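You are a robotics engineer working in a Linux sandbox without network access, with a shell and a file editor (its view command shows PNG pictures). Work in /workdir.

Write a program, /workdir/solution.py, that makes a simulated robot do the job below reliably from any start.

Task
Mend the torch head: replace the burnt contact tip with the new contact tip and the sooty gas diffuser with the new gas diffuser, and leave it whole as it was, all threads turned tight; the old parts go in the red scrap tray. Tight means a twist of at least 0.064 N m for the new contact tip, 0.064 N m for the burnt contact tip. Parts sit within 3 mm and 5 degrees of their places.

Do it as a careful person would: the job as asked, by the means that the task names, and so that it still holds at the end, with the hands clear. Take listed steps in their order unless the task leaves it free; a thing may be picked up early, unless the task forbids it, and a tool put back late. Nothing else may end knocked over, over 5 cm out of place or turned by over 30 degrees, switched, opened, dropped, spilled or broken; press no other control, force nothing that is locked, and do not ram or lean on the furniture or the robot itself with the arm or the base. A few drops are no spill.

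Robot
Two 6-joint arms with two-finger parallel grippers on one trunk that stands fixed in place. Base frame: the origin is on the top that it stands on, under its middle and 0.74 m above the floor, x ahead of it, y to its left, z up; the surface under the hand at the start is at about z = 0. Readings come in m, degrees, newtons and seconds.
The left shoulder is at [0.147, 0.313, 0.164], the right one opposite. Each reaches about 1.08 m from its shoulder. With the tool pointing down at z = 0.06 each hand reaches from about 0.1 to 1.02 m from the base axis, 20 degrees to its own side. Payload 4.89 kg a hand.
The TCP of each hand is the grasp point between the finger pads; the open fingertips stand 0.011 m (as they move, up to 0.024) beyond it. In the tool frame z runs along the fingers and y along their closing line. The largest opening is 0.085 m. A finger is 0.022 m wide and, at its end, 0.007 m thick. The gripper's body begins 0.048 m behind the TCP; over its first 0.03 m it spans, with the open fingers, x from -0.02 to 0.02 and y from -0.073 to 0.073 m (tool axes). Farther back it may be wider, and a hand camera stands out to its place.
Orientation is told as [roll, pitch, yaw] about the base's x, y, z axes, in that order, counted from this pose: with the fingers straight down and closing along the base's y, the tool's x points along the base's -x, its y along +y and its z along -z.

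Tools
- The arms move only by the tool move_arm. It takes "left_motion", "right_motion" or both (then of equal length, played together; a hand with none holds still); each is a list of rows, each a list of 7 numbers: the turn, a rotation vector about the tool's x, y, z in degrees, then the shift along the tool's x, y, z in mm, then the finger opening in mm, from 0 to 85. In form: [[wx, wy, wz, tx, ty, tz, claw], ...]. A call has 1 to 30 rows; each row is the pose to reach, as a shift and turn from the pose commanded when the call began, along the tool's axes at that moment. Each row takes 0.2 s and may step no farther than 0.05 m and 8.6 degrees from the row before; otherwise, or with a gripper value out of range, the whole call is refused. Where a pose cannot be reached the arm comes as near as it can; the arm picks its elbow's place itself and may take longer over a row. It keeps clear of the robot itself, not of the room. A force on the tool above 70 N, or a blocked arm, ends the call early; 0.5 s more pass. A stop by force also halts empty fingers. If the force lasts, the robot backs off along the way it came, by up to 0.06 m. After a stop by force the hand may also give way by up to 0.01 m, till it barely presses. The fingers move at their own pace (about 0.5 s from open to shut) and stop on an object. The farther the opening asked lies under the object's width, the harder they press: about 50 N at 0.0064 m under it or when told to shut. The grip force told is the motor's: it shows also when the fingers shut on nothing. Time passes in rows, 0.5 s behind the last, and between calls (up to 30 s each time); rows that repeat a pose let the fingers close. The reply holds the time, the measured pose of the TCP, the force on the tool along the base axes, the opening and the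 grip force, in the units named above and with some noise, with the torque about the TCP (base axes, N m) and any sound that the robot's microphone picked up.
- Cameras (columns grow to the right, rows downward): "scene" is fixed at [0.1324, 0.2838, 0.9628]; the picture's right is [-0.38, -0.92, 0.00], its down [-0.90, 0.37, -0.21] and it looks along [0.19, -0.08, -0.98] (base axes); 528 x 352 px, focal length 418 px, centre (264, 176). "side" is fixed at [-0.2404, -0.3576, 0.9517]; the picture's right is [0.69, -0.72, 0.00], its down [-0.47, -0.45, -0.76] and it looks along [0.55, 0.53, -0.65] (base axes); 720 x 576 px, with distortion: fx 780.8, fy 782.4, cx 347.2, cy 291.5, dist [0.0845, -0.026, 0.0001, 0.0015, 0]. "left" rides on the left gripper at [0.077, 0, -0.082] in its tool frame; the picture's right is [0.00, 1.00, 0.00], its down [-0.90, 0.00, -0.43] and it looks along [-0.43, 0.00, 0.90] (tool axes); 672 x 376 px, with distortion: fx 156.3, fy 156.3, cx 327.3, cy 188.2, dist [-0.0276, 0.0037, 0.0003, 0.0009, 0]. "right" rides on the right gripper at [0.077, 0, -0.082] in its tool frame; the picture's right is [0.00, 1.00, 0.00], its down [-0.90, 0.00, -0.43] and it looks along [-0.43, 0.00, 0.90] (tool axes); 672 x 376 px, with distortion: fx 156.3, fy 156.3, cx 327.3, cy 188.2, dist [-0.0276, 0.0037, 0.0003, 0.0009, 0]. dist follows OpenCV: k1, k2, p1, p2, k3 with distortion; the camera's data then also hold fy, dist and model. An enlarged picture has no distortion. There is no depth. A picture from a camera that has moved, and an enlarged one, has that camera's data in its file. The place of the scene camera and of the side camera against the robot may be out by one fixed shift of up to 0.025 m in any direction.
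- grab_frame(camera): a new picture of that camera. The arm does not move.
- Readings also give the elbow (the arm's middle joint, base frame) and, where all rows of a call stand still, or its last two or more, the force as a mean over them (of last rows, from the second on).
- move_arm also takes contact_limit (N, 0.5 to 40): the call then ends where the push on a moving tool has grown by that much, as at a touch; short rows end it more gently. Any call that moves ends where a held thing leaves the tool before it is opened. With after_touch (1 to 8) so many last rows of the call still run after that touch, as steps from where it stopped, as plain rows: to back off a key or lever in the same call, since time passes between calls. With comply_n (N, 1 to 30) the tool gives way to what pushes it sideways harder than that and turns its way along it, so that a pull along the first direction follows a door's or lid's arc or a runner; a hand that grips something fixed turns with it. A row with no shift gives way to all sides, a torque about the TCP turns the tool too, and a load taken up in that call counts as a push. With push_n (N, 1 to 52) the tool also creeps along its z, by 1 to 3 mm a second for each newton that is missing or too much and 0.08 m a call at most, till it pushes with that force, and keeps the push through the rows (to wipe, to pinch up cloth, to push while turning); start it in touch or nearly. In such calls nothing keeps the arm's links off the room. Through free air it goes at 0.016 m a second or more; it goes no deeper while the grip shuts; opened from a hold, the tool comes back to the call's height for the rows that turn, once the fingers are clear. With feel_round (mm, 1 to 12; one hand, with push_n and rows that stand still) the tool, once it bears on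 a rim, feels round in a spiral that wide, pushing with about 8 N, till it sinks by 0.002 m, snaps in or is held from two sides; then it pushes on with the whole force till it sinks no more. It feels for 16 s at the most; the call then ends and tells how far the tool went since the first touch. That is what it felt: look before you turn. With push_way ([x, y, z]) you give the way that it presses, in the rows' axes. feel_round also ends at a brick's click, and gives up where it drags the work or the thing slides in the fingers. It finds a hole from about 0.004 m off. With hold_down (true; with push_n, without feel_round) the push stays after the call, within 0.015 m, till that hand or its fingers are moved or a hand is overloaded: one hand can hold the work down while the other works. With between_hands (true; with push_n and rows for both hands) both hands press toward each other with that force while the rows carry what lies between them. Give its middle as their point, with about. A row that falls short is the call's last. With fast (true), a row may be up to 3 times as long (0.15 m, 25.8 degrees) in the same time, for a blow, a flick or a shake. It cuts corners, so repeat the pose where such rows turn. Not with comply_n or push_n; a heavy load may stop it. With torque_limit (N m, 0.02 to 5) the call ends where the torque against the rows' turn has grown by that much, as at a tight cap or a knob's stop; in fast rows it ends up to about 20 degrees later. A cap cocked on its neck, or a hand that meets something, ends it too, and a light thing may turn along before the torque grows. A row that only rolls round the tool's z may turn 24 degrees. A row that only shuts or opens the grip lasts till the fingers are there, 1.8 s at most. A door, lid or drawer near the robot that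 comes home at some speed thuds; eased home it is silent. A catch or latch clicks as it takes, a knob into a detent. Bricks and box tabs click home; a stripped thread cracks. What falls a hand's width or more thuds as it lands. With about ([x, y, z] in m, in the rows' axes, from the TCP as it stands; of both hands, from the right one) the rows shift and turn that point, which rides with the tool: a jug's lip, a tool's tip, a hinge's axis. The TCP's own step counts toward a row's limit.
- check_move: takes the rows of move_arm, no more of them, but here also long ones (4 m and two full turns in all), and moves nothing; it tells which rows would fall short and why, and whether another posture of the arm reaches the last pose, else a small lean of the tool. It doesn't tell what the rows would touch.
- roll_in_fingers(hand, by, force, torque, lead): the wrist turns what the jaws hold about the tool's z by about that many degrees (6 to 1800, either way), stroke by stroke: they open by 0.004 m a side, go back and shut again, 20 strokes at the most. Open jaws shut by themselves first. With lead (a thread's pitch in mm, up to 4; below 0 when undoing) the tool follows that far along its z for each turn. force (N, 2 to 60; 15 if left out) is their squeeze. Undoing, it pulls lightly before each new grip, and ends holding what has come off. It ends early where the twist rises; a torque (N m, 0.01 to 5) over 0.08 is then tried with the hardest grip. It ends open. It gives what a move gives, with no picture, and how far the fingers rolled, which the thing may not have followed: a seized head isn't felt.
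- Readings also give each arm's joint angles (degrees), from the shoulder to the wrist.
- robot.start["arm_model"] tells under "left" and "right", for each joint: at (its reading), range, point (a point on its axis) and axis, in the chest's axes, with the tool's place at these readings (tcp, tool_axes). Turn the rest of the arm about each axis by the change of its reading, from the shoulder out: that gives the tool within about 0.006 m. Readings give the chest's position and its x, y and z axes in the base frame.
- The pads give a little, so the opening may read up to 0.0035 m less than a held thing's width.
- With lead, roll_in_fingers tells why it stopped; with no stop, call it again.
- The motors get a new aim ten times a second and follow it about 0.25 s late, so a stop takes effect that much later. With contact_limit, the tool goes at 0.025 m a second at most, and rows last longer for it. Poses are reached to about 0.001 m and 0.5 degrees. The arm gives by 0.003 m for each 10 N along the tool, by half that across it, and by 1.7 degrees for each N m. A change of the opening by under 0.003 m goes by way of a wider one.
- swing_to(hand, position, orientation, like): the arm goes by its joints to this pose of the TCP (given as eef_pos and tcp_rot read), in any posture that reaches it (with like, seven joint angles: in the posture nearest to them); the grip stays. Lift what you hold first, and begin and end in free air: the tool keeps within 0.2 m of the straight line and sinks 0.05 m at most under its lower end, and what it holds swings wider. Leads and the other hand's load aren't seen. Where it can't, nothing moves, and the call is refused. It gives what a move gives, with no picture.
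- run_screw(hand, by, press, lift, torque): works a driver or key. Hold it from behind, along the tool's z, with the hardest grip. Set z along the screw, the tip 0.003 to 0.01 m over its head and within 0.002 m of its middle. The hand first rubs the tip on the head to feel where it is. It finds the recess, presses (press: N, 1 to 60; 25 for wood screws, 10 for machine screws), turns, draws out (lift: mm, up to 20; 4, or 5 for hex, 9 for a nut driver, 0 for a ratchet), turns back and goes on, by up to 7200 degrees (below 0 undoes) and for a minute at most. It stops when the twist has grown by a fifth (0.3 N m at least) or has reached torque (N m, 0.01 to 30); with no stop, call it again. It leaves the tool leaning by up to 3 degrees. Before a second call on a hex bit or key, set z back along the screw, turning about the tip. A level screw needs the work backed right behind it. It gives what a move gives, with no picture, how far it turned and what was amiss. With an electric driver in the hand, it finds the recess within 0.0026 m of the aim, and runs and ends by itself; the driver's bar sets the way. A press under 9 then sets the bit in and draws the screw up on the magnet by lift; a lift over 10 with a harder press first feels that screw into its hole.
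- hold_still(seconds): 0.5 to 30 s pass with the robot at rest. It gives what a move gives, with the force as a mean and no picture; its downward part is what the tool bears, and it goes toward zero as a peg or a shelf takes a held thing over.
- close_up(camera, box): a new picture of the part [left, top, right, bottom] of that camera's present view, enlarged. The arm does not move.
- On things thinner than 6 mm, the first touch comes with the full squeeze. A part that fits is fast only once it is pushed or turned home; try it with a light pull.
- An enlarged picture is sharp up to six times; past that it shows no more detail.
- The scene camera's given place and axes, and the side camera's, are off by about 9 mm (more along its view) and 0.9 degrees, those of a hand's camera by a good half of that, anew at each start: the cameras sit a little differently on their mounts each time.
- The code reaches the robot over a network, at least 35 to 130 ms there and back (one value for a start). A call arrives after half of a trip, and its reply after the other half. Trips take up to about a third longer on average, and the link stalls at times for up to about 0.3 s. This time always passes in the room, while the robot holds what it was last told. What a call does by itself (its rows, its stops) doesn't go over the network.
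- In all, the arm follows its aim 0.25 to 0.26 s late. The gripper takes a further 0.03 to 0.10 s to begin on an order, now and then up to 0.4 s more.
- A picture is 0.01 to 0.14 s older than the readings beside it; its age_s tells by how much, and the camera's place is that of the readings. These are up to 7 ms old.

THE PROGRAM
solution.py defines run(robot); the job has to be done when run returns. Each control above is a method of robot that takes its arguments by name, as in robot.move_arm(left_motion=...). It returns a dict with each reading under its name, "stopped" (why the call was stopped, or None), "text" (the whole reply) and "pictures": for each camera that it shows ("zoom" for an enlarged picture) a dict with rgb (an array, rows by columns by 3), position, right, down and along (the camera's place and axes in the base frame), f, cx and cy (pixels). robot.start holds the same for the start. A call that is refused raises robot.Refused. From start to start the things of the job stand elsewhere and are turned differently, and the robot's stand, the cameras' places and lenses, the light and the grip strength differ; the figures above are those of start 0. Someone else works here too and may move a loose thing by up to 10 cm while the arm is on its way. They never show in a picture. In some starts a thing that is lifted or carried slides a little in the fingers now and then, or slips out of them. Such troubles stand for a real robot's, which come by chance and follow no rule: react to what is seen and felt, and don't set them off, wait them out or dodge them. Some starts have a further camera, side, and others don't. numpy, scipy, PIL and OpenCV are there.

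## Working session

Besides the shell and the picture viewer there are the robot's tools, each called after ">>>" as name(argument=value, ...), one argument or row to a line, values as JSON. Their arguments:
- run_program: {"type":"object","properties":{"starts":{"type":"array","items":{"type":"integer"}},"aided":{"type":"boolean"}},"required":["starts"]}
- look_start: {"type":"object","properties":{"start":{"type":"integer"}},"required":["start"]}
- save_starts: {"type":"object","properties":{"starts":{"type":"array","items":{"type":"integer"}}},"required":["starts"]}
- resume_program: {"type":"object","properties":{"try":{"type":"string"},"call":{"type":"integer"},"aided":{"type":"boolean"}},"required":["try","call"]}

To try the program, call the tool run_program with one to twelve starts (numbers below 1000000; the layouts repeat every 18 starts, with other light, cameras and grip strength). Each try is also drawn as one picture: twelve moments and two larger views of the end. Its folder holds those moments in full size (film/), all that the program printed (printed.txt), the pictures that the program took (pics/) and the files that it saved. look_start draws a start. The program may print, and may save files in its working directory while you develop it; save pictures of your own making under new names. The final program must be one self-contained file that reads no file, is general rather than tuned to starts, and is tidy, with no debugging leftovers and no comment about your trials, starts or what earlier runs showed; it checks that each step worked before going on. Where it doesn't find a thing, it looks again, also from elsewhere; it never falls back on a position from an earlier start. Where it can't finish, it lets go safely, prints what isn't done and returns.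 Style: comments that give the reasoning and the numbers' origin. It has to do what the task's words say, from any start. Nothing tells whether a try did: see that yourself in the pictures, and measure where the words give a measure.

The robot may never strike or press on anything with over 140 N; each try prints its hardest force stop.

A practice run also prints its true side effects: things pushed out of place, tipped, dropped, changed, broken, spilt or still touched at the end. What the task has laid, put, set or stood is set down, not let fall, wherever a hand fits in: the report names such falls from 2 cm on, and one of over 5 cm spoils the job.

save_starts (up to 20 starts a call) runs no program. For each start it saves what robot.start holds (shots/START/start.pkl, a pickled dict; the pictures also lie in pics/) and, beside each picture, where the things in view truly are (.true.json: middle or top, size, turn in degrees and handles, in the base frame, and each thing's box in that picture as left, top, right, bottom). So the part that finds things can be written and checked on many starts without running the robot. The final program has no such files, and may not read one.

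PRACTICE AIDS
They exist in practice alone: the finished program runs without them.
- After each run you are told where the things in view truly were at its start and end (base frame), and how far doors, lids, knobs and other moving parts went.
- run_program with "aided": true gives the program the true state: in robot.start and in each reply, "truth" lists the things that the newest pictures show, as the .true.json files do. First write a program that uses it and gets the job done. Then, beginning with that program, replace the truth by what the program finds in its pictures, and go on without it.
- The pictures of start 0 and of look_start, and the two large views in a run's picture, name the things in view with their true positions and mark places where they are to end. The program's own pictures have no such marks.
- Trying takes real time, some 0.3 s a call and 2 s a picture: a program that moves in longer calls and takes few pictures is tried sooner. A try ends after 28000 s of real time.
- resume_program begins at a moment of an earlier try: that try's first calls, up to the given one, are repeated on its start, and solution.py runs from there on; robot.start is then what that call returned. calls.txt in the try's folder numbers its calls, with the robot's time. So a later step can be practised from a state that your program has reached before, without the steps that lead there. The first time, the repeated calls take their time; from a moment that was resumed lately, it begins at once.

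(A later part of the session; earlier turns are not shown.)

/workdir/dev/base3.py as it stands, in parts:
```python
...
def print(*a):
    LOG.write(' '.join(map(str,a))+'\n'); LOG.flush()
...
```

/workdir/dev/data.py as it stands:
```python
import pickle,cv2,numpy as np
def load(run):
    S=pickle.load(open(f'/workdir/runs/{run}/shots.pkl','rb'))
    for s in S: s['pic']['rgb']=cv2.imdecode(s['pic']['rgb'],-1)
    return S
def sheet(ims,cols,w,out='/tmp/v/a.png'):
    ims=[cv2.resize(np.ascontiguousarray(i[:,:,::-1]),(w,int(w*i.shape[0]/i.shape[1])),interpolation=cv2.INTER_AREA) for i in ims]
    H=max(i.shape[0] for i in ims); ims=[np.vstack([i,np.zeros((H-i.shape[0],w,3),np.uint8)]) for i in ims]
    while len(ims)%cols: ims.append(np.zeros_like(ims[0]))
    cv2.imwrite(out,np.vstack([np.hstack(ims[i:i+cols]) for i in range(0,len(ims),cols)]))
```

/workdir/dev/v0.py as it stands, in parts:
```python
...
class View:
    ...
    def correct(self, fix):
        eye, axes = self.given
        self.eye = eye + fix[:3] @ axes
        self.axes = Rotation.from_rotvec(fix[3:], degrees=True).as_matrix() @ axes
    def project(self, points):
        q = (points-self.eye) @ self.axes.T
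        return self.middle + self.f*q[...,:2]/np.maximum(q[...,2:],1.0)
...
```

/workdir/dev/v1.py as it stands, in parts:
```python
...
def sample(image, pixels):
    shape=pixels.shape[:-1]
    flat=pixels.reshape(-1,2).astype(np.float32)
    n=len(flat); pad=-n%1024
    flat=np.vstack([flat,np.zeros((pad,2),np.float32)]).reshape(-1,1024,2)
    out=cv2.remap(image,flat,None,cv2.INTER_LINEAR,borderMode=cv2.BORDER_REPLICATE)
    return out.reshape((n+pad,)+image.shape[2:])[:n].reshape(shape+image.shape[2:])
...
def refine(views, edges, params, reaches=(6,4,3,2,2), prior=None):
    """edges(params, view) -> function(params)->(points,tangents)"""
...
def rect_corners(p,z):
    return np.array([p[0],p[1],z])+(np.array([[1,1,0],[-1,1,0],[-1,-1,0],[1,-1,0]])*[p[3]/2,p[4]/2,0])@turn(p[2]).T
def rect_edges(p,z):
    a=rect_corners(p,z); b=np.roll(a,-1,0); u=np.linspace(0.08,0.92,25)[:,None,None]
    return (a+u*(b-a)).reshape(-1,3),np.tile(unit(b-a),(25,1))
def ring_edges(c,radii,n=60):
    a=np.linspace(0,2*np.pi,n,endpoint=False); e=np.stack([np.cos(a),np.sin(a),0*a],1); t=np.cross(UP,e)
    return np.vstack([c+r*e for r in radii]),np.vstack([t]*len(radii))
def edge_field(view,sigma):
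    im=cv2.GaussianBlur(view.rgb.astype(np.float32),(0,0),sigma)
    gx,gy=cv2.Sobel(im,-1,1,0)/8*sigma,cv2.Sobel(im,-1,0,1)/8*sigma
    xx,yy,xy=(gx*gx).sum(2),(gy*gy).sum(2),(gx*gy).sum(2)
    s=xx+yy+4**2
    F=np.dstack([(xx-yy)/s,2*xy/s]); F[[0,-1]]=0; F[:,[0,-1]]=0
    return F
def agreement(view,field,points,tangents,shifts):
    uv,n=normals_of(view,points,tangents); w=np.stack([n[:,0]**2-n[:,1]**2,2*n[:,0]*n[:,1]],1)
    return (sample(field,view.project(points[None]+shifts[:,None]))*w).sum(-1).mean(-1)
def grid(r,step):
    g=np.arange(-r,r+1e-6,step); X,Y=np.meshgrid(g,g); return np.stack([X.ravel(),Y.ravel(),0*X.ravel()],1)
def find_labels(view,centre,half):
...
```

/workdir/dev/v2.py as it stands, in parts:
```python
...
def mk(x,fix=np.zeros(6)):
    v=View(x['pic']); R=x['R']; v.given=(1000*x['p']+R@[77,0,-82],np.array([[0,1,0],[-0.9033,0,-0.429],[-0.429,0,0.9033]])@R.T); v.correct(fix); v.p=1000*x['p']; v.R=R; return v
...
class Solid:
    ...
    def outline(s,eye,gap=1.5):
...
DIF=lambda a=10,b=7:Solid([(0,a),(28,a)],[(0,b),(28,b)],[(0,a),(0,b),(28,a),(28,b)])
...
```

```bash
cd /workdir; cut -c1-330 runs/014_start2/log.txt | sed 's/; the commanded pose is now the measured o//' | head -70; echo; echo START3; grep -v -E "^roll|^\{'text" runs/014_start3/log.txt | cut -c1-230 | head -40; echo START5; grep -E "stopped|capture|feel" runs/014_start5/log.txt | cut -c1-230
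```

```text
park t=6.5 p=[-336.6  726.7  421.7] rot=[0.0, 0.0, 153.1] F=[-0.5  0.3  0.5] Tz=0.01 op=85.5 g=0.1 
[-157.7, -0.3, 0.0, 79.2, 79.0, 90.0, -4.6] [0.0657, 0.4265, 0.5872]
{'stopped': None, 'text': "right hand would fall short: row 2, 3 (row 2: the arm would meet the robot's body; short by 0.02 m and 2.0 degrees; no clear posture reaches the last pose from here)", 'right hand would fall short': "row 2, 3 (row 2: the arm would meet the robot's body; short by 0.02 m and 2.0 degrees; no clear posture
{'stopped': None, 'text': 'every row is in reach', 'every row is in reach': ''}
grip shroud nozzle t=26.8 p=[384.8  94.7 150.1] rot=[0.3, -0.2, -0.1] F=[ 0.3 -0.1  0.3] Tz=0.02 op=27.1 g=44.4 
None t=28.5 p=[385.   96.3 179.6] rot=[0.3, -0.2, -0.1] F=[ 0.3  0.3 -0.4] Tz=-0.03 op=27.1 g=44.9 ['heard: pop']
drop shroud nozzle t=34.0 p=[ 271.1 -100.6  149.2] rot=[0.2, 25.0, 30.2] F=[-0.2 -0.2  0.3] Tz=0.02 op=43.1 g=0.0 ['heard: thud']
{'name': 'shroud nozzle', 'centre': [0.284, -0.094, 0.014], 'size': [0.027, 0.027, 0.076], 'yaw': -62.0, 'tilt': 90, 'foot_top_z': [0.0, 0.028]}
{'name': 'shroud nozzle', 'centre': [0.284, -0.094, 0.014], 'size': [0.027, 0.027, 0.076], 'yaw': -62.0, 'tilt': 90, 'foot_top_z': [0.0, 0.028]}
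grip sooty gas diffuser t=55.5 p=[385.1  95.1 156.6] rot=[-0.2, -0.1, 0.2] F=[-0.8  0.5 -1.1] Tz=0.02 op=20.4 g=46.1 
drop sooty gas diffuser t=62.8 p=[199.8   0.8 152.3] rot=[0.3, 25.3, 30.1] F=[-0.6  1.3 -0.7] Tz=0.03 op=36.0 g=0.1 ['heard: thud']
{'name': 'sooty gas diffuser', 'centre': [0.185, -0.007, 0.014], 'size': [0.02, 0.02, 0.028], 'yaw': -64.0, 'tilt': 0, 'foot_top_z': [0.0, 0.028]}
{'name': 'sooty gas diffuser', 'centre': [0.185, -0.007, 0.014], 'size': [0.02, 0.02, 0.028], 'yaw': -64.0, 'tilt': 0, 'foot_top_z': [0.0, 0.028]}
[130.0, -220.0]
roll 130 t=80.6 p=[385.5  94.9 212.2] rot=[-0.2, -0.2, -130.3] F=[ 0.6  0.  -0.8] Tz=0.0 op=26.1 g=0.1 
roll -260 t=88.7 p=[385.   95.4 174.6] rot=[0.1, -0.1, 130.1] F=[-3.1  0.2  1.1] Tz=0.0 op=11.4 g=33.3 
pull t=90.3 p=[385.1  95.4 174.6] rot=[0.1, -0.1, 130.2] F=[-2.   1.7 -3.2] Tz=0.0 op=11.4 g=33.4 
roll 260 t=94.0 p=[385.7  95.1 174.1] rot=[0.0, -0.2, -130.3] F=[ 0.5  0.1 -0.5] Tz=0.04 op=20.4 g=0.1 
roll -260 t=100.5 p=[385.   95.2 175.3] rot=[0.0, 0.0, 130.0] F=[-0.6  0.2  0.3] Tz=-0.04 op=11.9 g=32.9 
pull t=102.1 p=[385.1  95.2 175.3] rot=[0.1, 0.0, 129.9] F=[ 0.3 -0.1 -6.9] Tz=0.03 op=11.9 g=32.7 
roll 260 t=105.8 p=[385.1  95.3 175.8] rot=[-0.2, -0.2, -130.5] F=[ 0.  -0.3  0.5] Tz=-0.03 op=19.5 g=0.0 
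roll -260 t=110.7 p=[385.1  94.9 175.9] rot=[-0.1, 0.2, 129.9] F=[ 0.2 -0.5  1.1] Tz=0.0 op=11.5 g=33.6 
pull t=112.3 p=[385.1  94.9 175.9] rot=[-0.1, 0.2, 129.8] F=[-0.2  0.  -3.3] Tz=-0.01 op=11.5 g=32.9 
roll 260 t=116.1 p=[385.2  95.1 175.6] rot=[-0.2, -0.2, -130.2] F=[ 0.4 -0.3 -0.3] Tz=0.02 op=20.6 g=0.0 
roll -260 t=122.5 p=[384.7  95.5 177. ] rot=[-0.1, -0.1, 130.3] F=[0.2 3.3 0.8] Tz=-0.04 op=11.5 g=33.4 
pull t=124.0 p=[384.7  95.6 177. ] rot=[0.0, 0.0, 130.1] F=[ 1.4  4.2 -4.3] Tz=-0.05 op=11.5 g=33.2 
roll 260 t=127.8 p=[384.6  94.6 176.5] rot=[0.1, -0.1, -130.3] F=[0.  0.1 0.1] Tz=-0.01 op=20.3 g=0.0 
roll -260 t=134.2 p=[384.8  95.1 178.3] rot=[0.0, 0.0, 130.3] F=[ 1.3  3.2 -0.6] Tz=0.0 op=12.2 g=32.1 
pull t=135.7 p=[384.8  95.1 178.3] rot=[0.0, 0.1, 130.3] F=[ 3.7 -0.4 -2.5] Tz=-0.01 op=12.2 g=32.3 
roll 260 t=139.5 p=[384.1  94.6 178.1] rot=[0.0, -0.1, -130.4] F=[ 0.  -0.4  0.4] Tz=-0.02 op=19.7 g=0.1 
roll -260 t=145.9 p=[384.7  95.2 178.4] rot=[0.3, 0.0, 129.8] F=[ 1.1 -0.2 -0.2] Tz=-0.01 op=12.1 g=32.9 
pull t=147.4 p=[384.8  95.3 180.1] rot=[0.3, 0.0, 129.6] F=[ 0.2 -0.4 -0.4] Tz=0.0 op=12.1 g=33.1 
drop burnt contact tip t=155.8 p=[370.8 -39.8 150.2] rot=[0.0, 24.7, 29.8] F=[ 0.4  1.  -0.6] Tz=0.0 op=28.3 g=0.1 ['heard: thud']
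{'name': 'burnt contact tip', 'centre': [0.482, 0.03, 0.006], 'size': [0.012, 0.012, 0.04], 'yaw': 144.0, 'tilt': 90, 'foot_top_z': [-0.001, 0.013]}
{'name': 'burnt contact tip', 'centre': [0.482, 0.03, 0.006], 'size': [0.012, 0.012, 0.04], 'yaw': 144.0, 'tilt': 90, 'foot_top_z': [-0.001, 0.013]}
grip new contact tip t=185.0 p=[ 428.9 -123.7   36.2] rot=[0.1, 0.2, 0.5] F=[-0.8 -0.3  0.3] Tz=-0.01 op=12.0 g=32.9 
None t=195.9 p=[384.7  95.  179.5] rot=[-0.2, 0.1, -0.1] F=[-0.4 -0.7  0.8] Tz=-0.03 op=12.0 g=32.9 ["stopped in row 9 (right hand): the force on the tool changed by as much as was asked; the commanded pose now lies on the row's lin"]
capture [  0.5   0.4 186.3] t=195.9 p=[384.7  95.  179.5] rot=[-0.2, 0.1, -0.1] F=[-0.4 -0.7  0.8] Tz=-0.03 op=12.0 g=32.9 ["stopped in row 9 (right hand): the force on the tool changed by as much as was asked; the commanded pose now lies on the row's lin"]
None t=201.9 p=[385.   95.  179.5] rot=[-0.3, 0.1, -0.1] F=[-0.1 -1.1 -0.6] Tz=0.03 op=12.0 g=32.5 ["stopped in row 7 (right hand): the force on the tool changed by as much as was asked; the commanded pose now lies on the row's lin"]
capture [  0.7   0.  186.3] t=201.9 p=[385.   95.  179.5] rot=[-0.3, 0.1, -0.1] F=[-0.1 -1.1 -0.6] Tz=0.03 op=12.0 g=32.5 ["stopped in row 7 (right hand): the force on the tool changed by as much as was asked; the commanded pose now lies on the row's lin"]
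None t=209.7 p=[385.6  95.1 180.2] rot=[-0.3, 0.1, -0.1] F=[1.  0.7 0.8] Tz=0.0 op=11.4 g=33.6 ["stopped in row 8 (right hand): the force on the tool changed by as much as was asked; the commanded pose now lies on the row's lin"]
capture [  0.9  -0.5 185.7] t=209.7 p=[385.6  95.1 180.2] rot=[-0.3, 0.1, -0.1] F=[1.  0.7 0.8] Tz=0.0 op=11.4 g=33.6 ["stopped in row 8 (right hand): the force on the tool changed by as much as was asked; the commanded pose now lies on the row's lin"]
feel t=213.4 p=[385.4  95.  180.2] rot=[0.1, -0.4, -0.2] F=[0.2 0.3 0.2] Tz=0.0 op=11.4 g=33.5 ['the right tool went since the first touch: [-0.0002, -0.0001, 0.0]', 'stopped in row 3 (right hand): it sank and bears again, or is held from two sidesne']
None t=218.4 p=[386.   95.1 180.2] rot=[0.0, -0.4, -0.1] F=[-1.2 -0.3  0.7] Tz=0.02 op=11.4 g=33.0 ["stopped in row 7 (right hand): the force on the tool changed by as much as was asked; the commanded pose now lies on the row's lin"]
capture [  1.6  -0.1 185.2] t=218.4 p=[386.   95.1 180.2] rot=[0.0, -0.4, -0.1] F=[-1.2 -0.3  0.7] Tz=0.02 op=11.4 g=33.0 ["stopped in row 7 (right hand): the force on the tool changed by as much as was asked; the commanded pose now lies on the row's lin"]
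feel t=223.0 p=[386.   94.9 180.1] rot=[0.4, -0.5, -0.1] F=[0.8 0.9 0.7] Tz=0.02 op=11.4 g=33.2 ['the right tool went since the first touch: [-0.0001, -0.0002, -0.0001]', 'stopped in row 3 (right hand): it sank and bears again, or is held from two sidesne']
None t=228.1 p=[386.3  94.7 180.3] rot=[0.4, -0.5, -0.1] F=[-0.1  0.4  0.2] Tz=0.01 op=11.4 g=33.1 ["stopped in row 7 (right hand): the force on the tool changed by as much as was asked; the commanded pose now lies on the row's lin"]
capture [  2.2  -0.2 185.7] t=228.1 p=[386.3  94.7 180.3] rot=[0.4, -0.5, -0.1] F=[-0.1  0.4  0.2] Tz=0.01 op=11.4 g=33.1 ["stopped in row 7 (right hand): the force on the tool changed by as much as was asked; the commanded pose now lies on the row's lin"]
feel t=232.7 p=[386.4  94.7 180.2] rot=[0.6, -0.3, -0.1] F=[0.1 1.  0.6] Tz=0.0 op=11.4 g=33.2 ['the right tool went since the first touch: [0.0001, -0.0001, -0.0001]', 'stopped in row 3 (right hand): it sank and bears again, or is held from two sidesne']
None t=239.8 p=[387.5  95.1 181.4] rot=[0.6, -0.3, -0.1] F=[ 0.5 -0.1 -1. ] Tz=-0.02 op=11.4 g=33.0 ["stopped in row 6 (right hand): the force on the tool changed by as much as was asked; the commanded pose now lies on the row's lin"]
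capture [  3.    0.3 185.4] t=239.8 p=[387.5  95.1 181.4] rot=[0.6, -0.3, -0.1] F=[ 0.5 -0.1 -1. ] Tz=-0.02 op=11.4 g=33.0 ["stopped in row 6 (right hand): the force on the tool changed by as much as was asked; the commanded pose now lies on the row's lin"]
feel t=257.0 p=[386.9  94.9 180.1] rot=[0.1, -0.7, -1.7] F=[3.  3.6 7.6] Tz=-0.02 op=11.4 g=33.0 ['the right tool went since the first touch: [-0.0002, 0.0, -0.0004]']
drop new contact tip t=265.2 p=[221.8 170.7 151.4] rot=[-0.1, 24.8, 30.0] F=[-0.2 -0.1  0.5] Tz=-0.02 op=28.3 g=0.1 ['heard: thud']
{'name': 'new contact tip', 'centre': [0.314, 0.229, 0.006], 'size': [0.012, 0.012, 0.04], 'yaw': 122.0, 'tilt': 90, 'foot_top_z': [0.0, 0.012]}
{'name': 'new contact tip', 'centre': [0.314, 0.229, 0.006], 'size': [0.012, 0.012, 0.04], 'yaw': 122.0, 'tilt': 90, 'foot_top_z': [0.0, 0.012]}
grip new gas diffuser t=285.1 p=[278.2  35.   29.5] rot=[0.3, -0.1, 0.3] F=[ 1.  -0.6  0.3] Tz=0.01 op=19.7 g=45.8 
drop new gas diffuser t=292.5 p=[299.9 -20.  150.3] rot=[0.0, 25.1, 29.9] F=[ 0.7 -0.3  0.1] Tz=0.0 op=35.6 g=0.0 ['heard: thud']
{'name': 'new gas diffuser', 'centre': [0.238, -0.053, 0.014], 'size': [0.02, 0.02, 0.028], 'yaw': -105.0, 'tilt': 180, 'foot_top_z': [0.0, 0.028]}
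{'name': 'new gas diffuser', 'centre': [0.238, -0.053, 0.014], 'size': [0.02, 0.02, 0.028], 'yaw': -105.0, 'tilt': 180, 'foot_top_z': [0.0, 0.028]}

START3
park t=6.5 p=[-336.9  727.6  419.7] rot=[-0.2, 0.3, 157.3] F=[-0.4 -0.3 -1. ] Tz=-0.04 op=85.2 g=0.1 
[-157.8, -0.1, 0.0, 79.3, 78.9, 89.8, -0.6] [0.0645, 0.4252, 0.5866]
{'stopped': None, 'text': "right hand would fall short: row 2, 3 (row 2: the arm would meet the robot's body; short by 0.018 m and 2.0 degrees; no clear posture reaches the last pose from here)", 'right hand would fall short': "ro
{'stopped': None, 'text': 'every row is in reach', 'every row is in reach': ''}
grip shroud nozzle t=27.8 p=[385.1  94.8 150.5] rot=[0.1, -0.2, -0.2] F=[0.4 0.3 0.2] Tz=0.0 op=26.9 g=41.0 
None t=29.7 p=[385.3  95.2 181. ] rot=[0.1, -0.2, -0.2] F=[-0.6  0.  -2. ] Tz=0.02 op=26.9 g=40.7 ['heard: pop']
drop shroud nozzle t=35.1 p=[271.2 -99.8 149.8] rot=[-0.2, 25.0, 30.2] F=[-0.2 -0.4  0.6] Tz=0.0 op=43.2 g=0.0 ['heard: thud, thud']
{'name': 'shroud nozzle', 'centre': [0.306, -0.125, 0.014], 'size': [0.027, 0.027, 0.076], 'yaw': 128.0, 'tilt': 90, 'foot_top_z': [-0.003, 0.031]}
{'name': 'shroud nozzle', 'centre': [0.306, -0.125, 0.014], 'size': [0.027, 0.027, 0.076], 'yaw': 128.0, 'tilt': 90, 'foot_top_z': [-0.003, 0.031]}
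grip sooty gas diffuser t=55.5 p=[385.1  95.1 157.1] rot=[0.0, 0.0, 0.1] F=[0.3 0.2 0.4] Tz=0.0 op=20.7 g=40.6 
drop sooty gas diffuser t=62.6 p=[199.4  -0.4 149.5] rot=[0.1, 25.1, 30.4] F=[-0.5  0.8  1.3] Tz=-0.01 op=35.5 g=0.1 ['heard: thud']
{'name': 'sooty gas diffuser', 'centre': [0.165, -0.021, 0.01], 'size': [0.02, 0.02, 0.028], 'yaw': -59.0, 'tilt': 90, 'foot_top_z': [-0.002, 0.023]}
{'name': 'sooty gas diffuser', 'centre': [0.165, -0.021, 0.01], 'size': [0.02, 0.02, 0.028], 'yaw': -59.0, 'tilt': 90, 'foot_top_z': [-0.002, 0.023]}
[130.0, -220.0]
pull t=90.5 p=[384.6  95.7 174.8] rot=[0.1, 0.2, 129.8] F=[-0.6 -0.2 -3.5] Tz=-0.03 op=11.7 g=30.6 
pull t=102.7 p=[385.2  94.7 175.1] rot=[-0.1, 0.0, 130.0] F=[-0.4  3.6 -4.8] Tz=-0.02 op=11.8 g=31.3 
pull t=114.9 p=[384.8  95.1 176. ] rot=[0.0, 0.4, 130.1] F=[ 1.7 -2.2 -4.8] Tz=0.01 op=11.3 g=31.3 
pull t=127.3 p=[385.3  94.8 177.3] rot=[0.3, 0.3, 130.4] F=[ 0.1 -4.4 -1. ] Tz=0.0 op=11.5 g=29.8 
None t=129.5 p=[386.4  95.9 210.6] rot=[-0.2, 0.0, 130.1] F=[-1.  -0.3 -0.1] Tz=-0.01 op=4.2 g=0.1 ['stopped in row 7 (right hand): the held thing left the tool; the commanded pose is now the measured one']
drop burnt contact tip t=136.0 p=[369.6 -40.4 151.3] rot=[0.0, 25.0, 30.0] F=[0.3 0.7 0.1] Tz=0.02 op=28.3 g=0.0 
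{'name': 'burnt contact tip', 'centre': [0.385, 0.095, 0.161], 'size': [0.012, 0.012, 0.04], 'yaw': -125.0, 'tilt': 0, 'foot_top_z': [0.141, 0.181]}
None t=146.5 p=[385.3  96.2 133.3] rot=[0.2, -0.2, 69.9] F=[-2.3 -1.9  5.1] Tz=0.06 op=28.3 g=0.1 ['stops so far: 1, the hardest at 70 N', 'stopped in row 5 (right hand): the force on the tool passed its limit at 70 N (the reading
{'name': 'burnt contact tip', 'centre': [0.385, 0.095, 0.161], 'size': [0.012, 0.012, 0.04], 'yaw': -125.0, 'tilt': 0, 'foot_top_z': [0.141, 0.181]}
grip new contact tip t=163.2 p=[404.9 -70.9  35.4] rot=[0.3, 0.1, -0.1] F=[ 0.7 -0.1  0.1] Tz=-0.01 op=11.9 g=31.0 ['stops so far: 1, the hardest at 70 N']
None t=173.5 p=[384.8  94.8 184.9] rot=[0.5, -0.9, -0.2] F=[-0.7  0.4  0.2] Tz=-0.05 op=11.5 g=31.0 ['stops so far: 1, the hardest at 70 N', "stopped in row 3 (right hand): the force on the tool changed by as much as was asked; th
capture [  0.4  -0.1 186. ] t=173.5 p=[384.8  94.8 184.9] rot=[0.5, -0.9, -0.2] F=[-0.7  0.4  0.2] Tz=-0.05 op=11.5 g=31.0 ['stops so far: 1, the hardest at 70 N', "stopped in row 3 (right hand): the force on the tool changed by a
feel t=177.6 p=[384.8  94.8 184.8] rot=[0.5, -0.9, -0.2] F=[-1.3 -1.   0.4] Tz=0.0 op=11.5 g=31.6 ['the right tool went since the first touch: [0.0, 0.0, 0.0]', 'stops so far: 1, the hardest at 70 N', 'stopped in row 3 (right hand
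None t=183.8 p=[385.7  94.8 186.1] rot=[0.3, -0.6, -0.2] F=[-5.2 -4.3 -4. ] Tz=0.02 op=11.5 g=31.5 ['stops so far: 1, the hardest at 70 N', "stopped in row 3 (right hand): the force on the tool changed by as much as was asked; the
capture [  0.7  -0.2 185.9] t=183.8 p=[385.7  94.8 186.1] rot=[0.3, -0.6, -0.2] F=[-5.2 -4.3 -4. ] Tz=0.02 op=11.5 g=31.5 ['stops so far: 1, the hardest at 70 N', "stopped in row 3 (right hand): the force on the tool changed by as
feel t=200.9 p=[385.   94.6 185.3] rot=[0.9, -2.4, -0.3] F=[ 1.2 -4.9  6.4] Tz=-0.02 op=11.5 g=31.6 ['the right tool went since the first touch: [-0.0007, -0.0002, -0.0005]', 'stops so far: 1, the hardest at 70 N']
None t=207.2 p=[385.2  94.7 185.3] rot=[0.6, -1.9, -0.3] F=[-0.3 -0.8 -2.2] Tz=0.05 op=11.5 g=31.8 ['stops so far: 1, the hardest at 70 N', "stopped in row 4 (right hand): the force on the tool changed by as much as was asked; the
capture [  0.2  -0.3 185.3] t=207.2 p=[385.2  94.7 185.3] rot=[0.6, -1.9, -0.3] F=[-0.3 -0.8 -2.2] Tz=0.05 op=11.5 g=31.8 ['stops so far: 1, the hardest at 70 N', "stopped in row 4 (right hand): the force on the tool changed by as
feel t=211.8 p=[385.3  94.6 185.2] rot=[0.9, -1.8, -0.2] F=[ 0.3 -0.7  0. ] Tz=0.04 op=11.5 g=31.7 ['the right tool went since the first touch: [0.0, -0.0001, -0.0001]', 'stops so far: 1, the hardest at 70 N', 'stopped in row 3 (r
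None t=217.9 p=[385.5  95.  185.3] rot=[0.6, -1.1, -0.1] F=[-1.8 -1.  -2.5] Tz=0.05 op=11.5 g=31.8 ['stops so far: 1, the hardest at 70 N', "stopped in row 2 (right hand): the force on the tool changed by as much as was asked; the
capture [  0.5   0.1 185.3] t=217.9 p=[385.5  95.  185.3] rot=[0.6, -1.1, -0.1] F=[-1.8 -1.  -2.5] Tz=0.05 op=11.5 g=31.8 ['stops so far: 1, the hardest at 70 N', "stopped in row 2 (right hand): the force on the tool changed by as
feel t=221.9 p=[385.5  95.1 185.2] rot=[0.3, -1.1, -0.1] F=[-0.6 -1.7 -0.4] Tz=-0.05 op=11.5 g=31.9 ['the right tool went since the first touch: [0.0, 0.0001, -0.0001]', 'stops so far: 1, the hardest at 70 N', 'stopped in row 3 (r
None t=228.1 p=[385.9  95.1 185.3] rot=[0.2, -0.2, 0.0] F=[-0.1 -0.2 -0.6] Tz=0.01 op=11.5 g=31.1 ['stops so far: 1, the hardest at 70 N', "stopped in row 4 (right hand): the force on the tool changed by as much as was asked; the 
capture [  0.9   0.1 185.3] t=228.1 p=[385.9  95.1 185.3] rot=[0.2, -0.2, 0.0] F=[-0.1 -0.2 -0.6] Tz=0.01 op=11.5 g=31.1 ['stops so far: 1, the hardest at 70 N', "stopped in row 4 (right hand): the force on the tool changed by as 
feel t=232.8 p=[385.9  95.  185.1] rot=[0.6, -0.1, 0.1] F=[ 0.   0.9 -1.4] Tz=-0.02 op=11.5 g=31.2 ['the right tool went since the first touch: [0.0, -0.0002, -0.0001]', 'stops so far: 1, the hardest at 70 N', 'stopped in row 3 (r
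None t=238.8 p=[387.4  94.6 186.2] rot=[0.3, 1.0, 0.2] F=[-1.1 -0.6 -1. ] Tz=0.01 op=11.5 g=31.4 ['stops so far: 1, the hardest at 70 N', "stopped in row 3 (right hand): the force on the tool changed by as much as was asked; the c
START5
{'stopped': None, 'text': "right hand would fall short: row 2, 3 (row 2: the arm would meet the robot's body; short by 0.018 m and 2.0 degrees; no clear posture reaches the last pose from here)", 'right hand would fall short': "ro
{'stopped': None, 'text': 'every row is in reach', 'every row is in reach': ''}
None t=70.8 p=[334.9  95.4 128.9] rot=[0.2, -0.3, 0.1] F=[-0.6 -0.8  4. ] Tz=-0.01 op=35.8 g=0.1 ['stops so far: 1, the hardest at 70 N', 'stopped in row 5 (right hand): the force on the tool passed its limit at 70 N (the readings
None t=76.1 p=[335.4  95.  128.7] rot=[0.1, 0.0, 69.8] F=[-1.6 -0.7  4.7] Tz=0.01 op=35.8 g=0.0 ['stops so far: 2, the hardest at 70 N', 'stopped in row 5 (right hand): the force on the tool passed its limit at 70 N (the readings 
None t=195.4 p=[335.2  95.1 179.3] rot=[0.0, 0.0, 0.1] F=[-0.1  0.6 -0.3] Tz=-0.02 op=11.6 g=56.8 ['stops so far: 2, the hardest at 70 N', "stopped in row 9 (right hand): the force on the tool changed by as much as was asked; the 
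capture [  0.2   0.1 186.3] t=195.4 p=[335.2  95.1 179.3] rot=[0.0, 0.0, 0.1] F=[-0.1  0.6 -0.3] Tz=-0.02 op=11.6 g=56.8 ['stops so far: 2, the hardest at 70 N', "stopped in row 9 (right hand): the force on the tool changed by as 
None t=201.2 p=[335.1  95.  179.4] rot=[0.0, 0.0, 0.1] F=[0.2 0.9 0.3] Tz=-0.02 op=11.6 g=56.7 ['stops so far: 2, the hardest at 70 N', "stopped in row 8 (right hand): the force on the tool changed by as much as was asked; the com
capture [  0.6  -0.3 185.9] t=201.2 p=[335.1  95.  179.4] rot=[0.0, 0.0, 0.1] F=[0.2 0.9 0.3] Tz=-0.02 op=11.6 g=56.7 ['stops so far: 2, the hardest at 70 N', "stopped in row 8 (right hand): the force on the tool changed by as muc
None t=206.1 p=[335.3  95.1 179.4] rot=[0.0, 0.0, 0.1] F=[-0.9  0.4 -0.7] Tz=0.02 op=11.6 g=56.1 ['stops so far: 2, the hardest at 70 N', "stopped in row 9 (right hand): the force on the tool changed by as much as was asked; the c
capture [  0.8  -0.1 185.4] t=206.1 p=[335.3  95.1 179.4] rot=[0.0, 0.0, 0.1] F=[-0.9  0.4 -0.7] Tz=0.02 op=11.6 g=56.1 ['stops so far: 2, the hardest at 70 N', "stopped in row 9 (right hand): the force on the tool changed by as m
None t=211.0 p=[335.2  95.  179.7] rot=[0.0, 0.1, 0.1] F=[-1.9 -0.1  1.1] Tz=-0.03 op=11.6 g=57.1 ['stops so far: 2, the hardest at 70 N', "stopped in row 9 (right hand): the force on the tool changed by as much as was asked; the 
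capture [  1.7  -0.1 186.2] t=211.0 p=[335.2  95.  179.7] rot=[0.0, 0.1, 0.1] F=[-1.9 -0.1  1.1] Tz=-0.03 op=11.6 g=57.1 ['stops so far: 2, the hardest at 70 N', "stopped in row 9 (right hand): the force on the tool changed by as 
None t=217.2 p=[336.7  95.3 181.3] rot=[0.0, 0.0, 0.1] F=[ 0.1 -0.1 -0.2] Tz=0.0 op=11.6 g=57.1 ['stops so far: 2, the hardest at 70 N', "stopped in row 7 (right hand): the force on the tool changed by as much as was asked; the co
capture [  2.1   0.2 185.7] t=217.2 p=[336.7  95.3 181.3] rot=[0.0, 0.0, 0.1] F=[ 0.1 -0.1 -0.2] Tz=0.0 op=11.6 g=57.1 ['stops so far: 2, the hardest at 70 N', "stopped in row 7 (right hand): the force on the tool changed by as mu
feel t=220.3 p=[336.1  95.  179.8] rot=[0.2, -0.2, 0.0] F=[-1.5  0.6  0.4] Tz=-0.02 op=11.6 g=56.0 ['the right tool went since the first touch: [-0.0001, -0.0001, 0.0]', 'stops so far: 2, the hardest at 70 N', 'stopped in row 3 (r
None t=228.5 p=[337.3  95.  180. ] rot=[0.2, -0.2, 0.0] F=[-0.7 -0.6 -0.1] Tz=-0.01 op=11.6 g=56.6 ['stops so far: 2, the hardest at 70 N', "stopped in row 8 (right hand): the force on the tool changed by as much as was asked; the
capture [  2.3  -0.5 185.4] t=228.5 p=[337.3  95.  180. ] rot=[0.2, -0.2, 0.0] F=[-0.7 -0.6 -0.1] Tz=-0.01 op=11.6 g=56.6 ['stops so far: 2, the hardest at 70 N', "stopped in row 8 (right hand): the force on the tool changed by as
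```

```bash
cd /workdir; python3 -c "
import numpy as np
np.set_printoptions(precision=1,suppress=True,linewidth=200)
T=np.loadtxt('runs/014_start2/track.txt'); print(T[1:45:2]); print(T[:,:6].std(0), abs(T[:,:6]).max(0))
"
```

```text
[[  0.1  -1.1   0.8   0.    0.    0.  228.    0. ]
 [ -1.5  -0.5  -0.6   0.    0.    0.   90.8   0. ]
 [  0.1  -0.1  -0.2  -0.1   0.3  -0.1   1.6   0. ]
 [  0.5  -1.    0.6   0.2   0.1  -0.1  50.2   0. ]
 [  0.2  -1.1   0.7   0.2   0.1  -0.2   0.    0. ]
 [  0.5   0.9  -0.5   0.1   0.2  -0.2  60.4   0. ]
 [  0.4  -0.5  -0.6  -0.1   0.1   0.   90.9   0. ]
 [ -0.8   2.   -0.9  -0.1  -0.   -0.3 324.7   0. ]
 [ -0.2   0.3   0.1   0.    0.1   0.  131.7   0. ]
 [ -0.9   0.9  -0.4   0.1   0.2  -0.1   2.7   0. ]
 [  1.5   1.9  -0.1   0.2   0.1  -0.2 128.9   0. ]
 [ -2.2  -0.3   1.1  -0.    0.1   0.   43.7   0. ]
 [ -0.9  -0.5  -0.3   0.1  -0.    0.    1.6   0. ]
 [ -0.5   0.   -0.9   0.1  -0.    0.    0.9   0. ]
 [ -0.4  -0.2  -0.2   0.1  -0.    0.   30.    0. ]
 [  0.6  -1.7  -2.1   0.   -0.1  -0.1 209.3   0. ]
 [  0.6  -0.8   0.2   0.1   0.3  -0.1   0.    0. ]
 [  2.2   0.4  -0.7  -0.   -0.3  -0.2 237.4   0. ]
 [  1.3  -1.2   0.1  -0.1  -0.2  -0.2 129.6   0. ]
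 [  0.5   0.9  -1.2  -0.   -0.    0.2 129.5   0. ]
 [ -0.    0.1  -2.2   0.2   0.3  -0.1 226.6   0. ]
 [  0.3   0.1  -0.    0.1   0.2  -0.1   0.    0. ]]
[0.8 1.2 1.3 0.2 0.2 0.2] [2.8 4.2 4.5 0.6 0.7 0.6]
```

```bash
cd /workdir
rm -f /tmp/v/a.png; python3 -c "
import sys; sys.path.insert(0,'dev')
from data import *
S=load('014_start2'); S3=load('014_start3')
print([x['tag'] for x in S])
ims=[x['pic']['rgb'] for x in S if x['tag'].startswith(('far','lie','torch'))]+[x['pic']['rgb'] for x in S3 if x['tag'].startswith(('far soo','lie soo'))]
sheet(ims,3,500)
" | cut -c1-900
```

```text
['survey2', 'cal', 'cal', 'cal', 'cal', 'near shroud nozzle', 'resurvey', 'far shroud nozzle', 'lie shroud nozzle', 'lie shroud nozzle', 'near sooty gas diffuser', 'resurvey', 'far sooty gas diffuser', 'lie sooty gas diffuser', 'lie sooty gas diffuser', 'torch burnt', 'resurvey', 'far burnt contact tip', 'lie burnt contact tip', 'lie burnt contact tip', 'torch bare', 'torch bare', 'near new contact tip', 'hand new contact tip', 'resurvey', 'far new contact tip', 'lie new contact tip', 'lie new contact tip', 'near new gas diffuser', 'resurvey', 'far new gas diffuser', 'lie new gas diffuser', 'lie new gas diffuser']
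```

View /tmp/v/a.png

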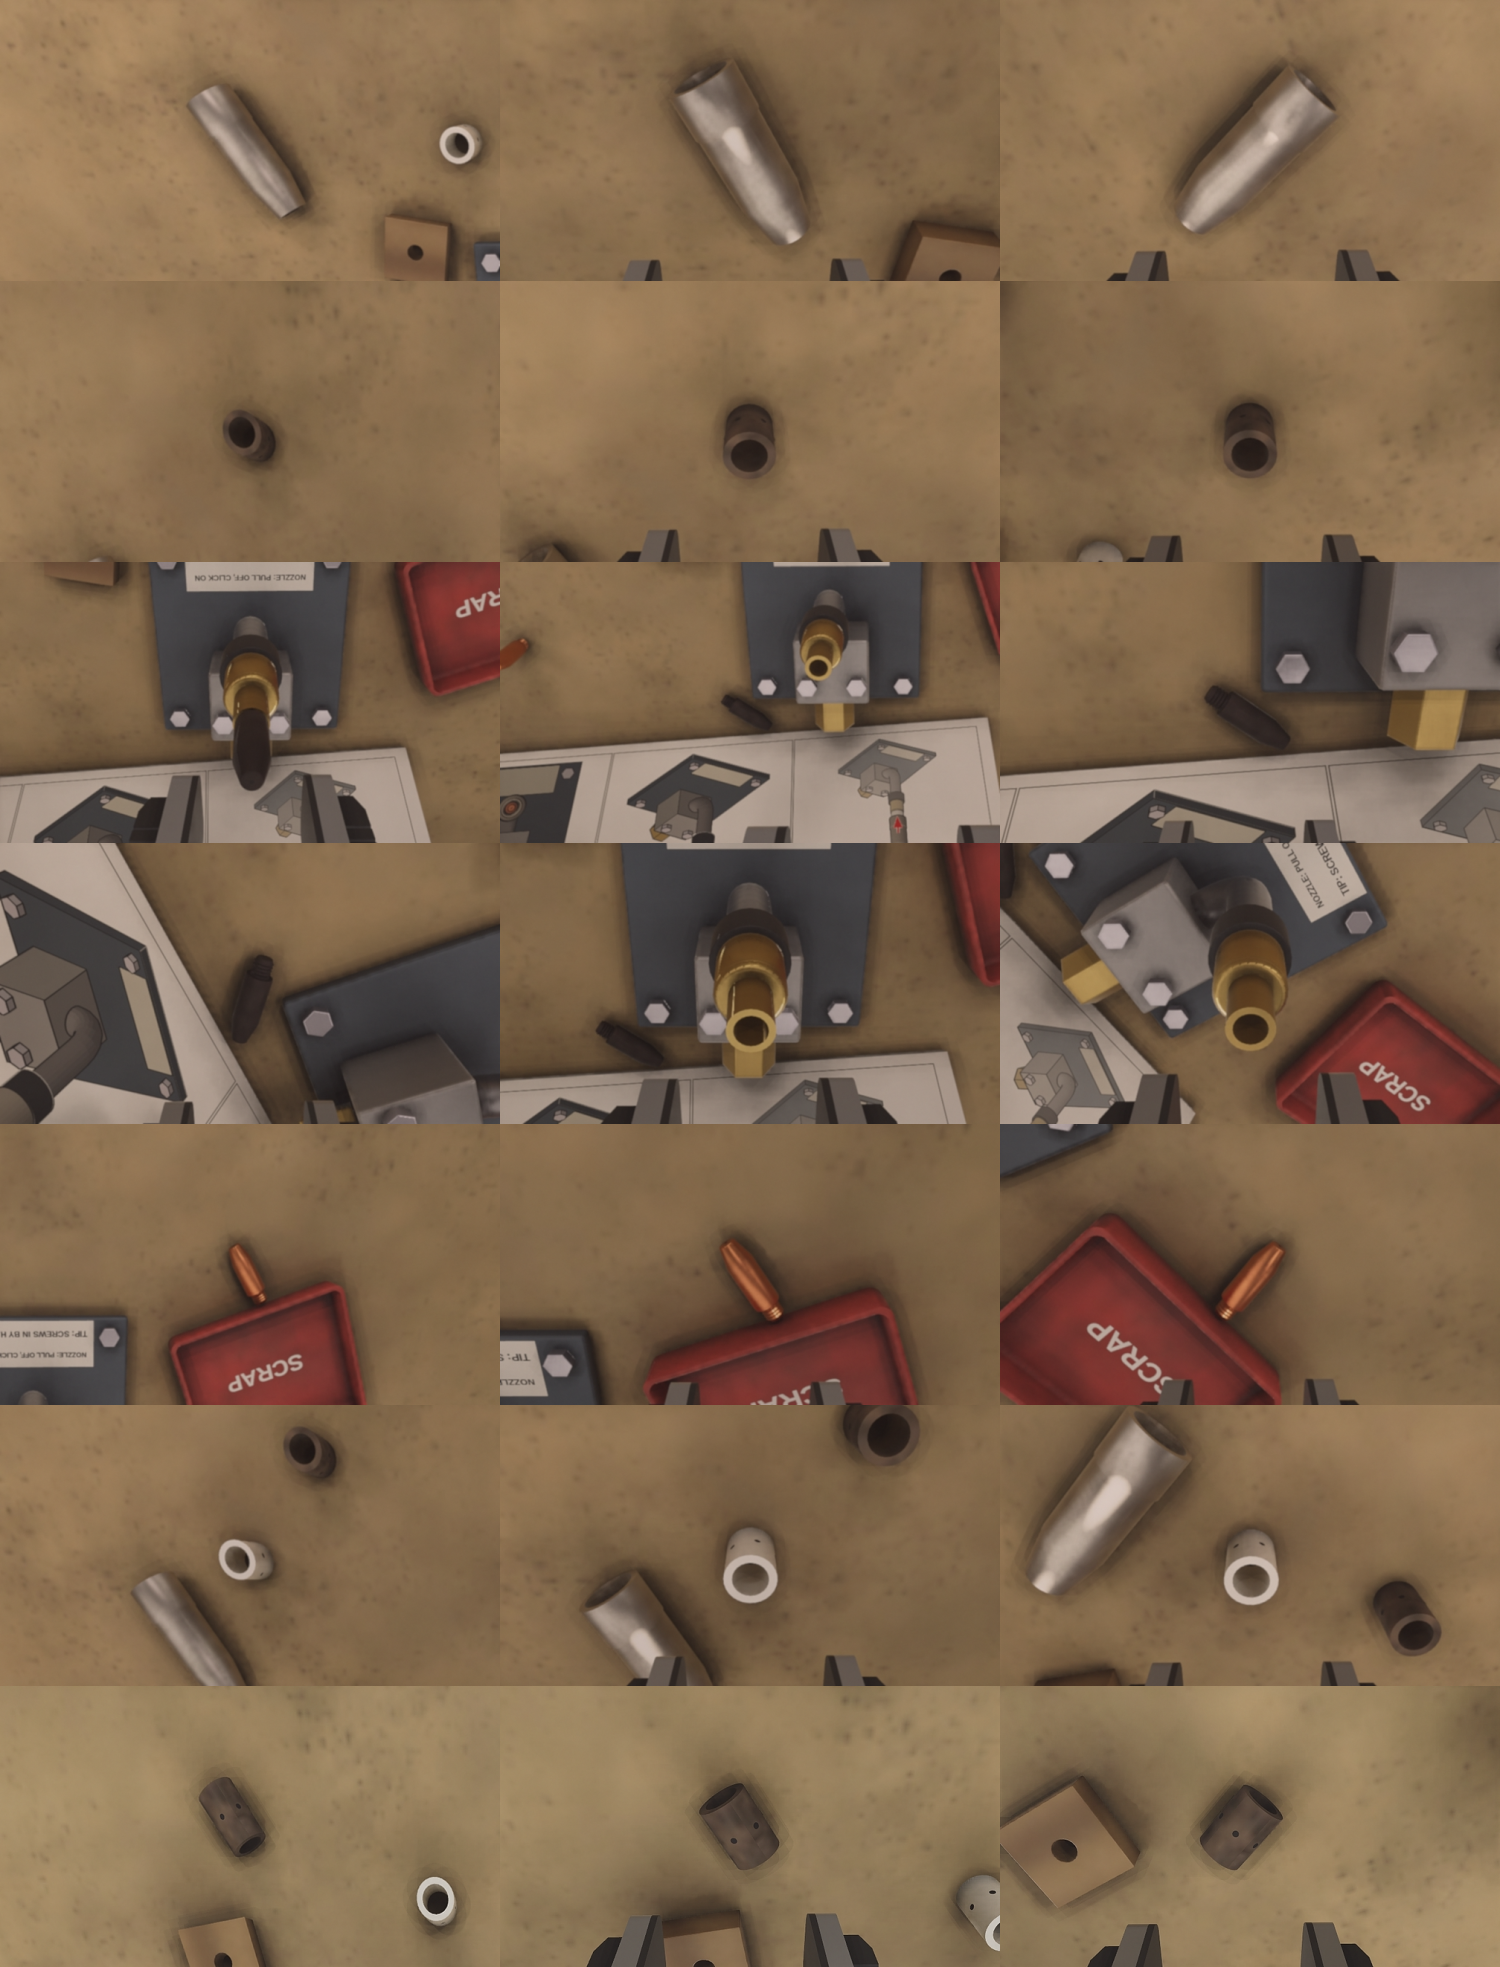

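```bash
cd /workdir; cat > /tmp/t5.py <<'E'
import sys; sys.path.insert(0,'/workdir/dev')
from v2 import *
np.set_printoptions(precision=2,suppress=True,linewidth=200)
def calib(S):
    V=[mk(x) for x in S if x['tag'] in('survey2','cal')]
    lab=find_labels(V[0],[300,100],[250,400])[0]; fix=np.zeros(6); top=np.array([lab[0]+28,lab[1],181]); V=V[1:]
    for it in range(2):
        marks=[]
        for i,v in enumerate(V):
            v.correct(fix)
            if it==0:
                l=find_labels(v,lab[:2],[70,70])[0]
                F=edge_field(v,1.5); G=grid(18,0.6); sc=agreement(v,F,*ring_edges(top,(7.85,9.8),30),G); t0=top+G[sc.argmax()]
            else: l=lab; t0=top
            l,q1=refine([v],lambda p,_:lambda p:rect_edges(p,8),l)
            t,q2=refine([v],lambda p,_:lambda p:ring_edges(p,(7.85,9.8)),t0,(3,2,2),prior=(50,50,5))
            marks.append(v.project(np.vstack([rect_corners(l,8),t])))
        def res(p):
            P=np.vstack([rect_corners(p[6:11],8),p[11:14]]); out=[]
            for i,(v,m) in enumerate(zip(V,marks)):
                v.correct(p[:6]); out.append(((v.project(P)-m)*[[1],[1],[1],[1],[2]]).ravel())
            return np.r_[np.concatenate(out)/0.2,p[:3]/5,p[3:6]/0.6,(p[13]-181)/0.3]
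        sol=least_squares(res,np.r_[fix,lab,top]); fix,lab,top=sol.x[:6],sol.x[6:11],sol.x[11:]
    print('fix',fix,'label',lab,'top',top,'rms',np.sqrt((sol.fun[:-7]**2).mean())*0.2)
    return fix
if __name__=='__main__':
  ims=[]; FIX=pickle.load(open('/tmp/fix.pkl','rb'))
  for s in (2,3,5):
    S=load(f'014_start{s}'); fix=calib(S); FIX[f'014_{s}']=fix
    for x in S:
        if x['tag'] in('near new gas diffuser','lie new gas diffuser'):
            t=[t for t in x['truth'] if t['name']=='new gas diffuser'][0]
            if t['tilt'] not in (0,180): continue
            v=mk(x,fix); f=1000*np.array(t['centre'])-14*UP; sol=DIF()
            def E(p,v):
                P,T=sol.outline(v.eye-[*p,0]); return lambda p:(P+[*p,0],T)
            p,q=refine([v],E,f[:2]); f=np.r_[p,0]
            a0=np.arctan2(*(v.eye-f)[1::-1]); a=a0+np.linspace(-1.2,1.2,240); z=np.linspace(28,0,281)
            P=f+np.dstack([10*np.cos(a)[None]+0*z[:,None],10*np.sin(a)[None]+0*z[:,None],z[:,None]+0*a[None]])
            im=sample(v.rgb,v.project(P)); g=cv2.GaussianBlur(im.mean(2),(0,0),3)[40:-40,30:-30]; k=np.unravel_index(g.argmin(),g.shape)
            print(s,x['tag'],t['tilt'],'hole z',z[k[0]+40],'q',q,p-1000*np.array(t['centre'][:2]))
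  pickle.dump(FIX,open('/tmp/fix.pkl','wb'))
E
python3 /tmp/t5.py
```

```text
fix [-0.07 -7.38  8.72 -0.01 -0.13 -0.4 ] label [356.96  94.9   -0.1   30.43  76.32] top [385.    94.92 180.8 ] rms 0.10873691047067949
2 near new gas diffuser 0 hole z 13.7 q 0.9418544 [-0.3   0.47]
2 lie new gas diffuser 180 hole z 13.5 q 0.94764686 [-0.05  0.22]
2 lie new gas diffuser 180 hole z 13.399999999999999 q 0.8952488 [0.08 0.24]
fix [ 2.15 -2.32 10.21  0.55 -0.86 -0.49] label [356.97  95.12  -0.03  30.17  76.37] top [385.04  95.13 181.35] rms 0.18503210916460838
3 near new gas diffuser 0 hole z 13.299999999999999 q 0.763529 [-0.2   0.35]
3 lie new gas diffuser 0 hole z 12.799999999999999 q 0.89086366 [-0.1  -0.01]
3 lie new gas diffuser 0 hole z 13.0 q 0.845311 [-0.44  0.08]
fix [-1.4   0.72  8.03  0.48 -0.12 -0.95] label [306.85  95.28  -0.33  30.45  76.47] top [335.    95.18 180.93] rms 0.15403381831074991
5 near new gas diffuser 0 hole z 13.5 q 0.82352775 [-0.14 -0.09]
5 lie new gas diffuser 0 hole z 13.299999999999999 q 0.9394814 [-0.49 -0.13]
5 lie new gas diffuser 0 hole z 13.2 q 0.86311686 [-0.26 -0.32]
```

```bash
cd /workdir; cat > /tmp/t6.py <<'E'
import sys; sys.path.insert(0,'/workdir/dev')
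from v2 import *
np.set_printoptions(precision=3,suppress=True,linewidth=200)
st=pickle.load(open('shots/0/start.pkl','rb'))
m=st['arm_model']['right']
print(m if not isinstance(m,dict) else '\n'.join(f'{k}: {v}' for k,v in m.items()))
FIX=pickle.load(open('/tmp/fix.pkl','rb'))
S=load('014_start2'); fix=FIX['014_2']
def box(c,h):
    s=np.array([[a,b,d] for a in(-1,1) for b in(-1,1) for d in(-1,1)]); V=c+s*h; u=np.linspace(0,1,25)[:,None]
    return np.vstack([V[i]+u*(V[j]-V[i]) for i in range(8) for j in range(i) if abs(s[i]-s[j]).sum()==2])
O=np.array([385,95,0.])
P=np.vstack([box(O+[15,0,4],[60,60,4]),box(O+[47,0,32],[23,23,24]),box(O+[82,0,32],[12,11,11])])
ims=[]
for x in [S[3],S[4],S[19],S[21]]:
    v=mk(x,fix); im=cv2.resize(v.rgb,None,fx=1.25,fy=1.25)
    for p in v.project(P)*1.25: cv2.circle(im,(int(p[0]),int(p[1])),1,(0,255,0),-1)
    ims.append(im)
sheet(ims,2,840)
E
rm -f /tmp/v/a.png; python3 /tmp/t6.py | cut -c1-1500
```

```text
at: [41.67, 9.04, 0.0, 72.74, 81.79, 89.97, 41.68]
range: [[-170.0, 170.0], [-95.0, 112.0], [0.0, 0.0], [2.0, 164.0], [-66.0, 273.0], [-170.0, 170.0], [-175.0, 175.0]]
point: [[0.06, -0.42, 0.0], [-0.0318, -0.3169, 0.0], [-0.0318, -0.3169, 0.0], [0.1052, -0.3704, 0.4198], [0.395, -0.1124, 0.4759], [0.3106, -0.0176, 0.4759], [0.3853, 0.049, 0.3759]]
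axis: [[0.0, 0.0, 1.0], [-0.6649, 0.747, 0.0], [0.0, 0.0, 0.0], [-0.6649, 0.747, 0.0], [0.6649, -0.747, 0.0], [-0.747, -0.6649, -0.0004], [-0.0001, 0.0006, -1.0]]
slides: [False, False, False, False, False, False, False]
tcp: [0.3853, 0.049, 0.2338]
tool_axes: [[-1.0, 0.0002, 0.0001], [0.0002, 1.0, 0.0006], [-0.0001, 0.0006, -1.0]]
```

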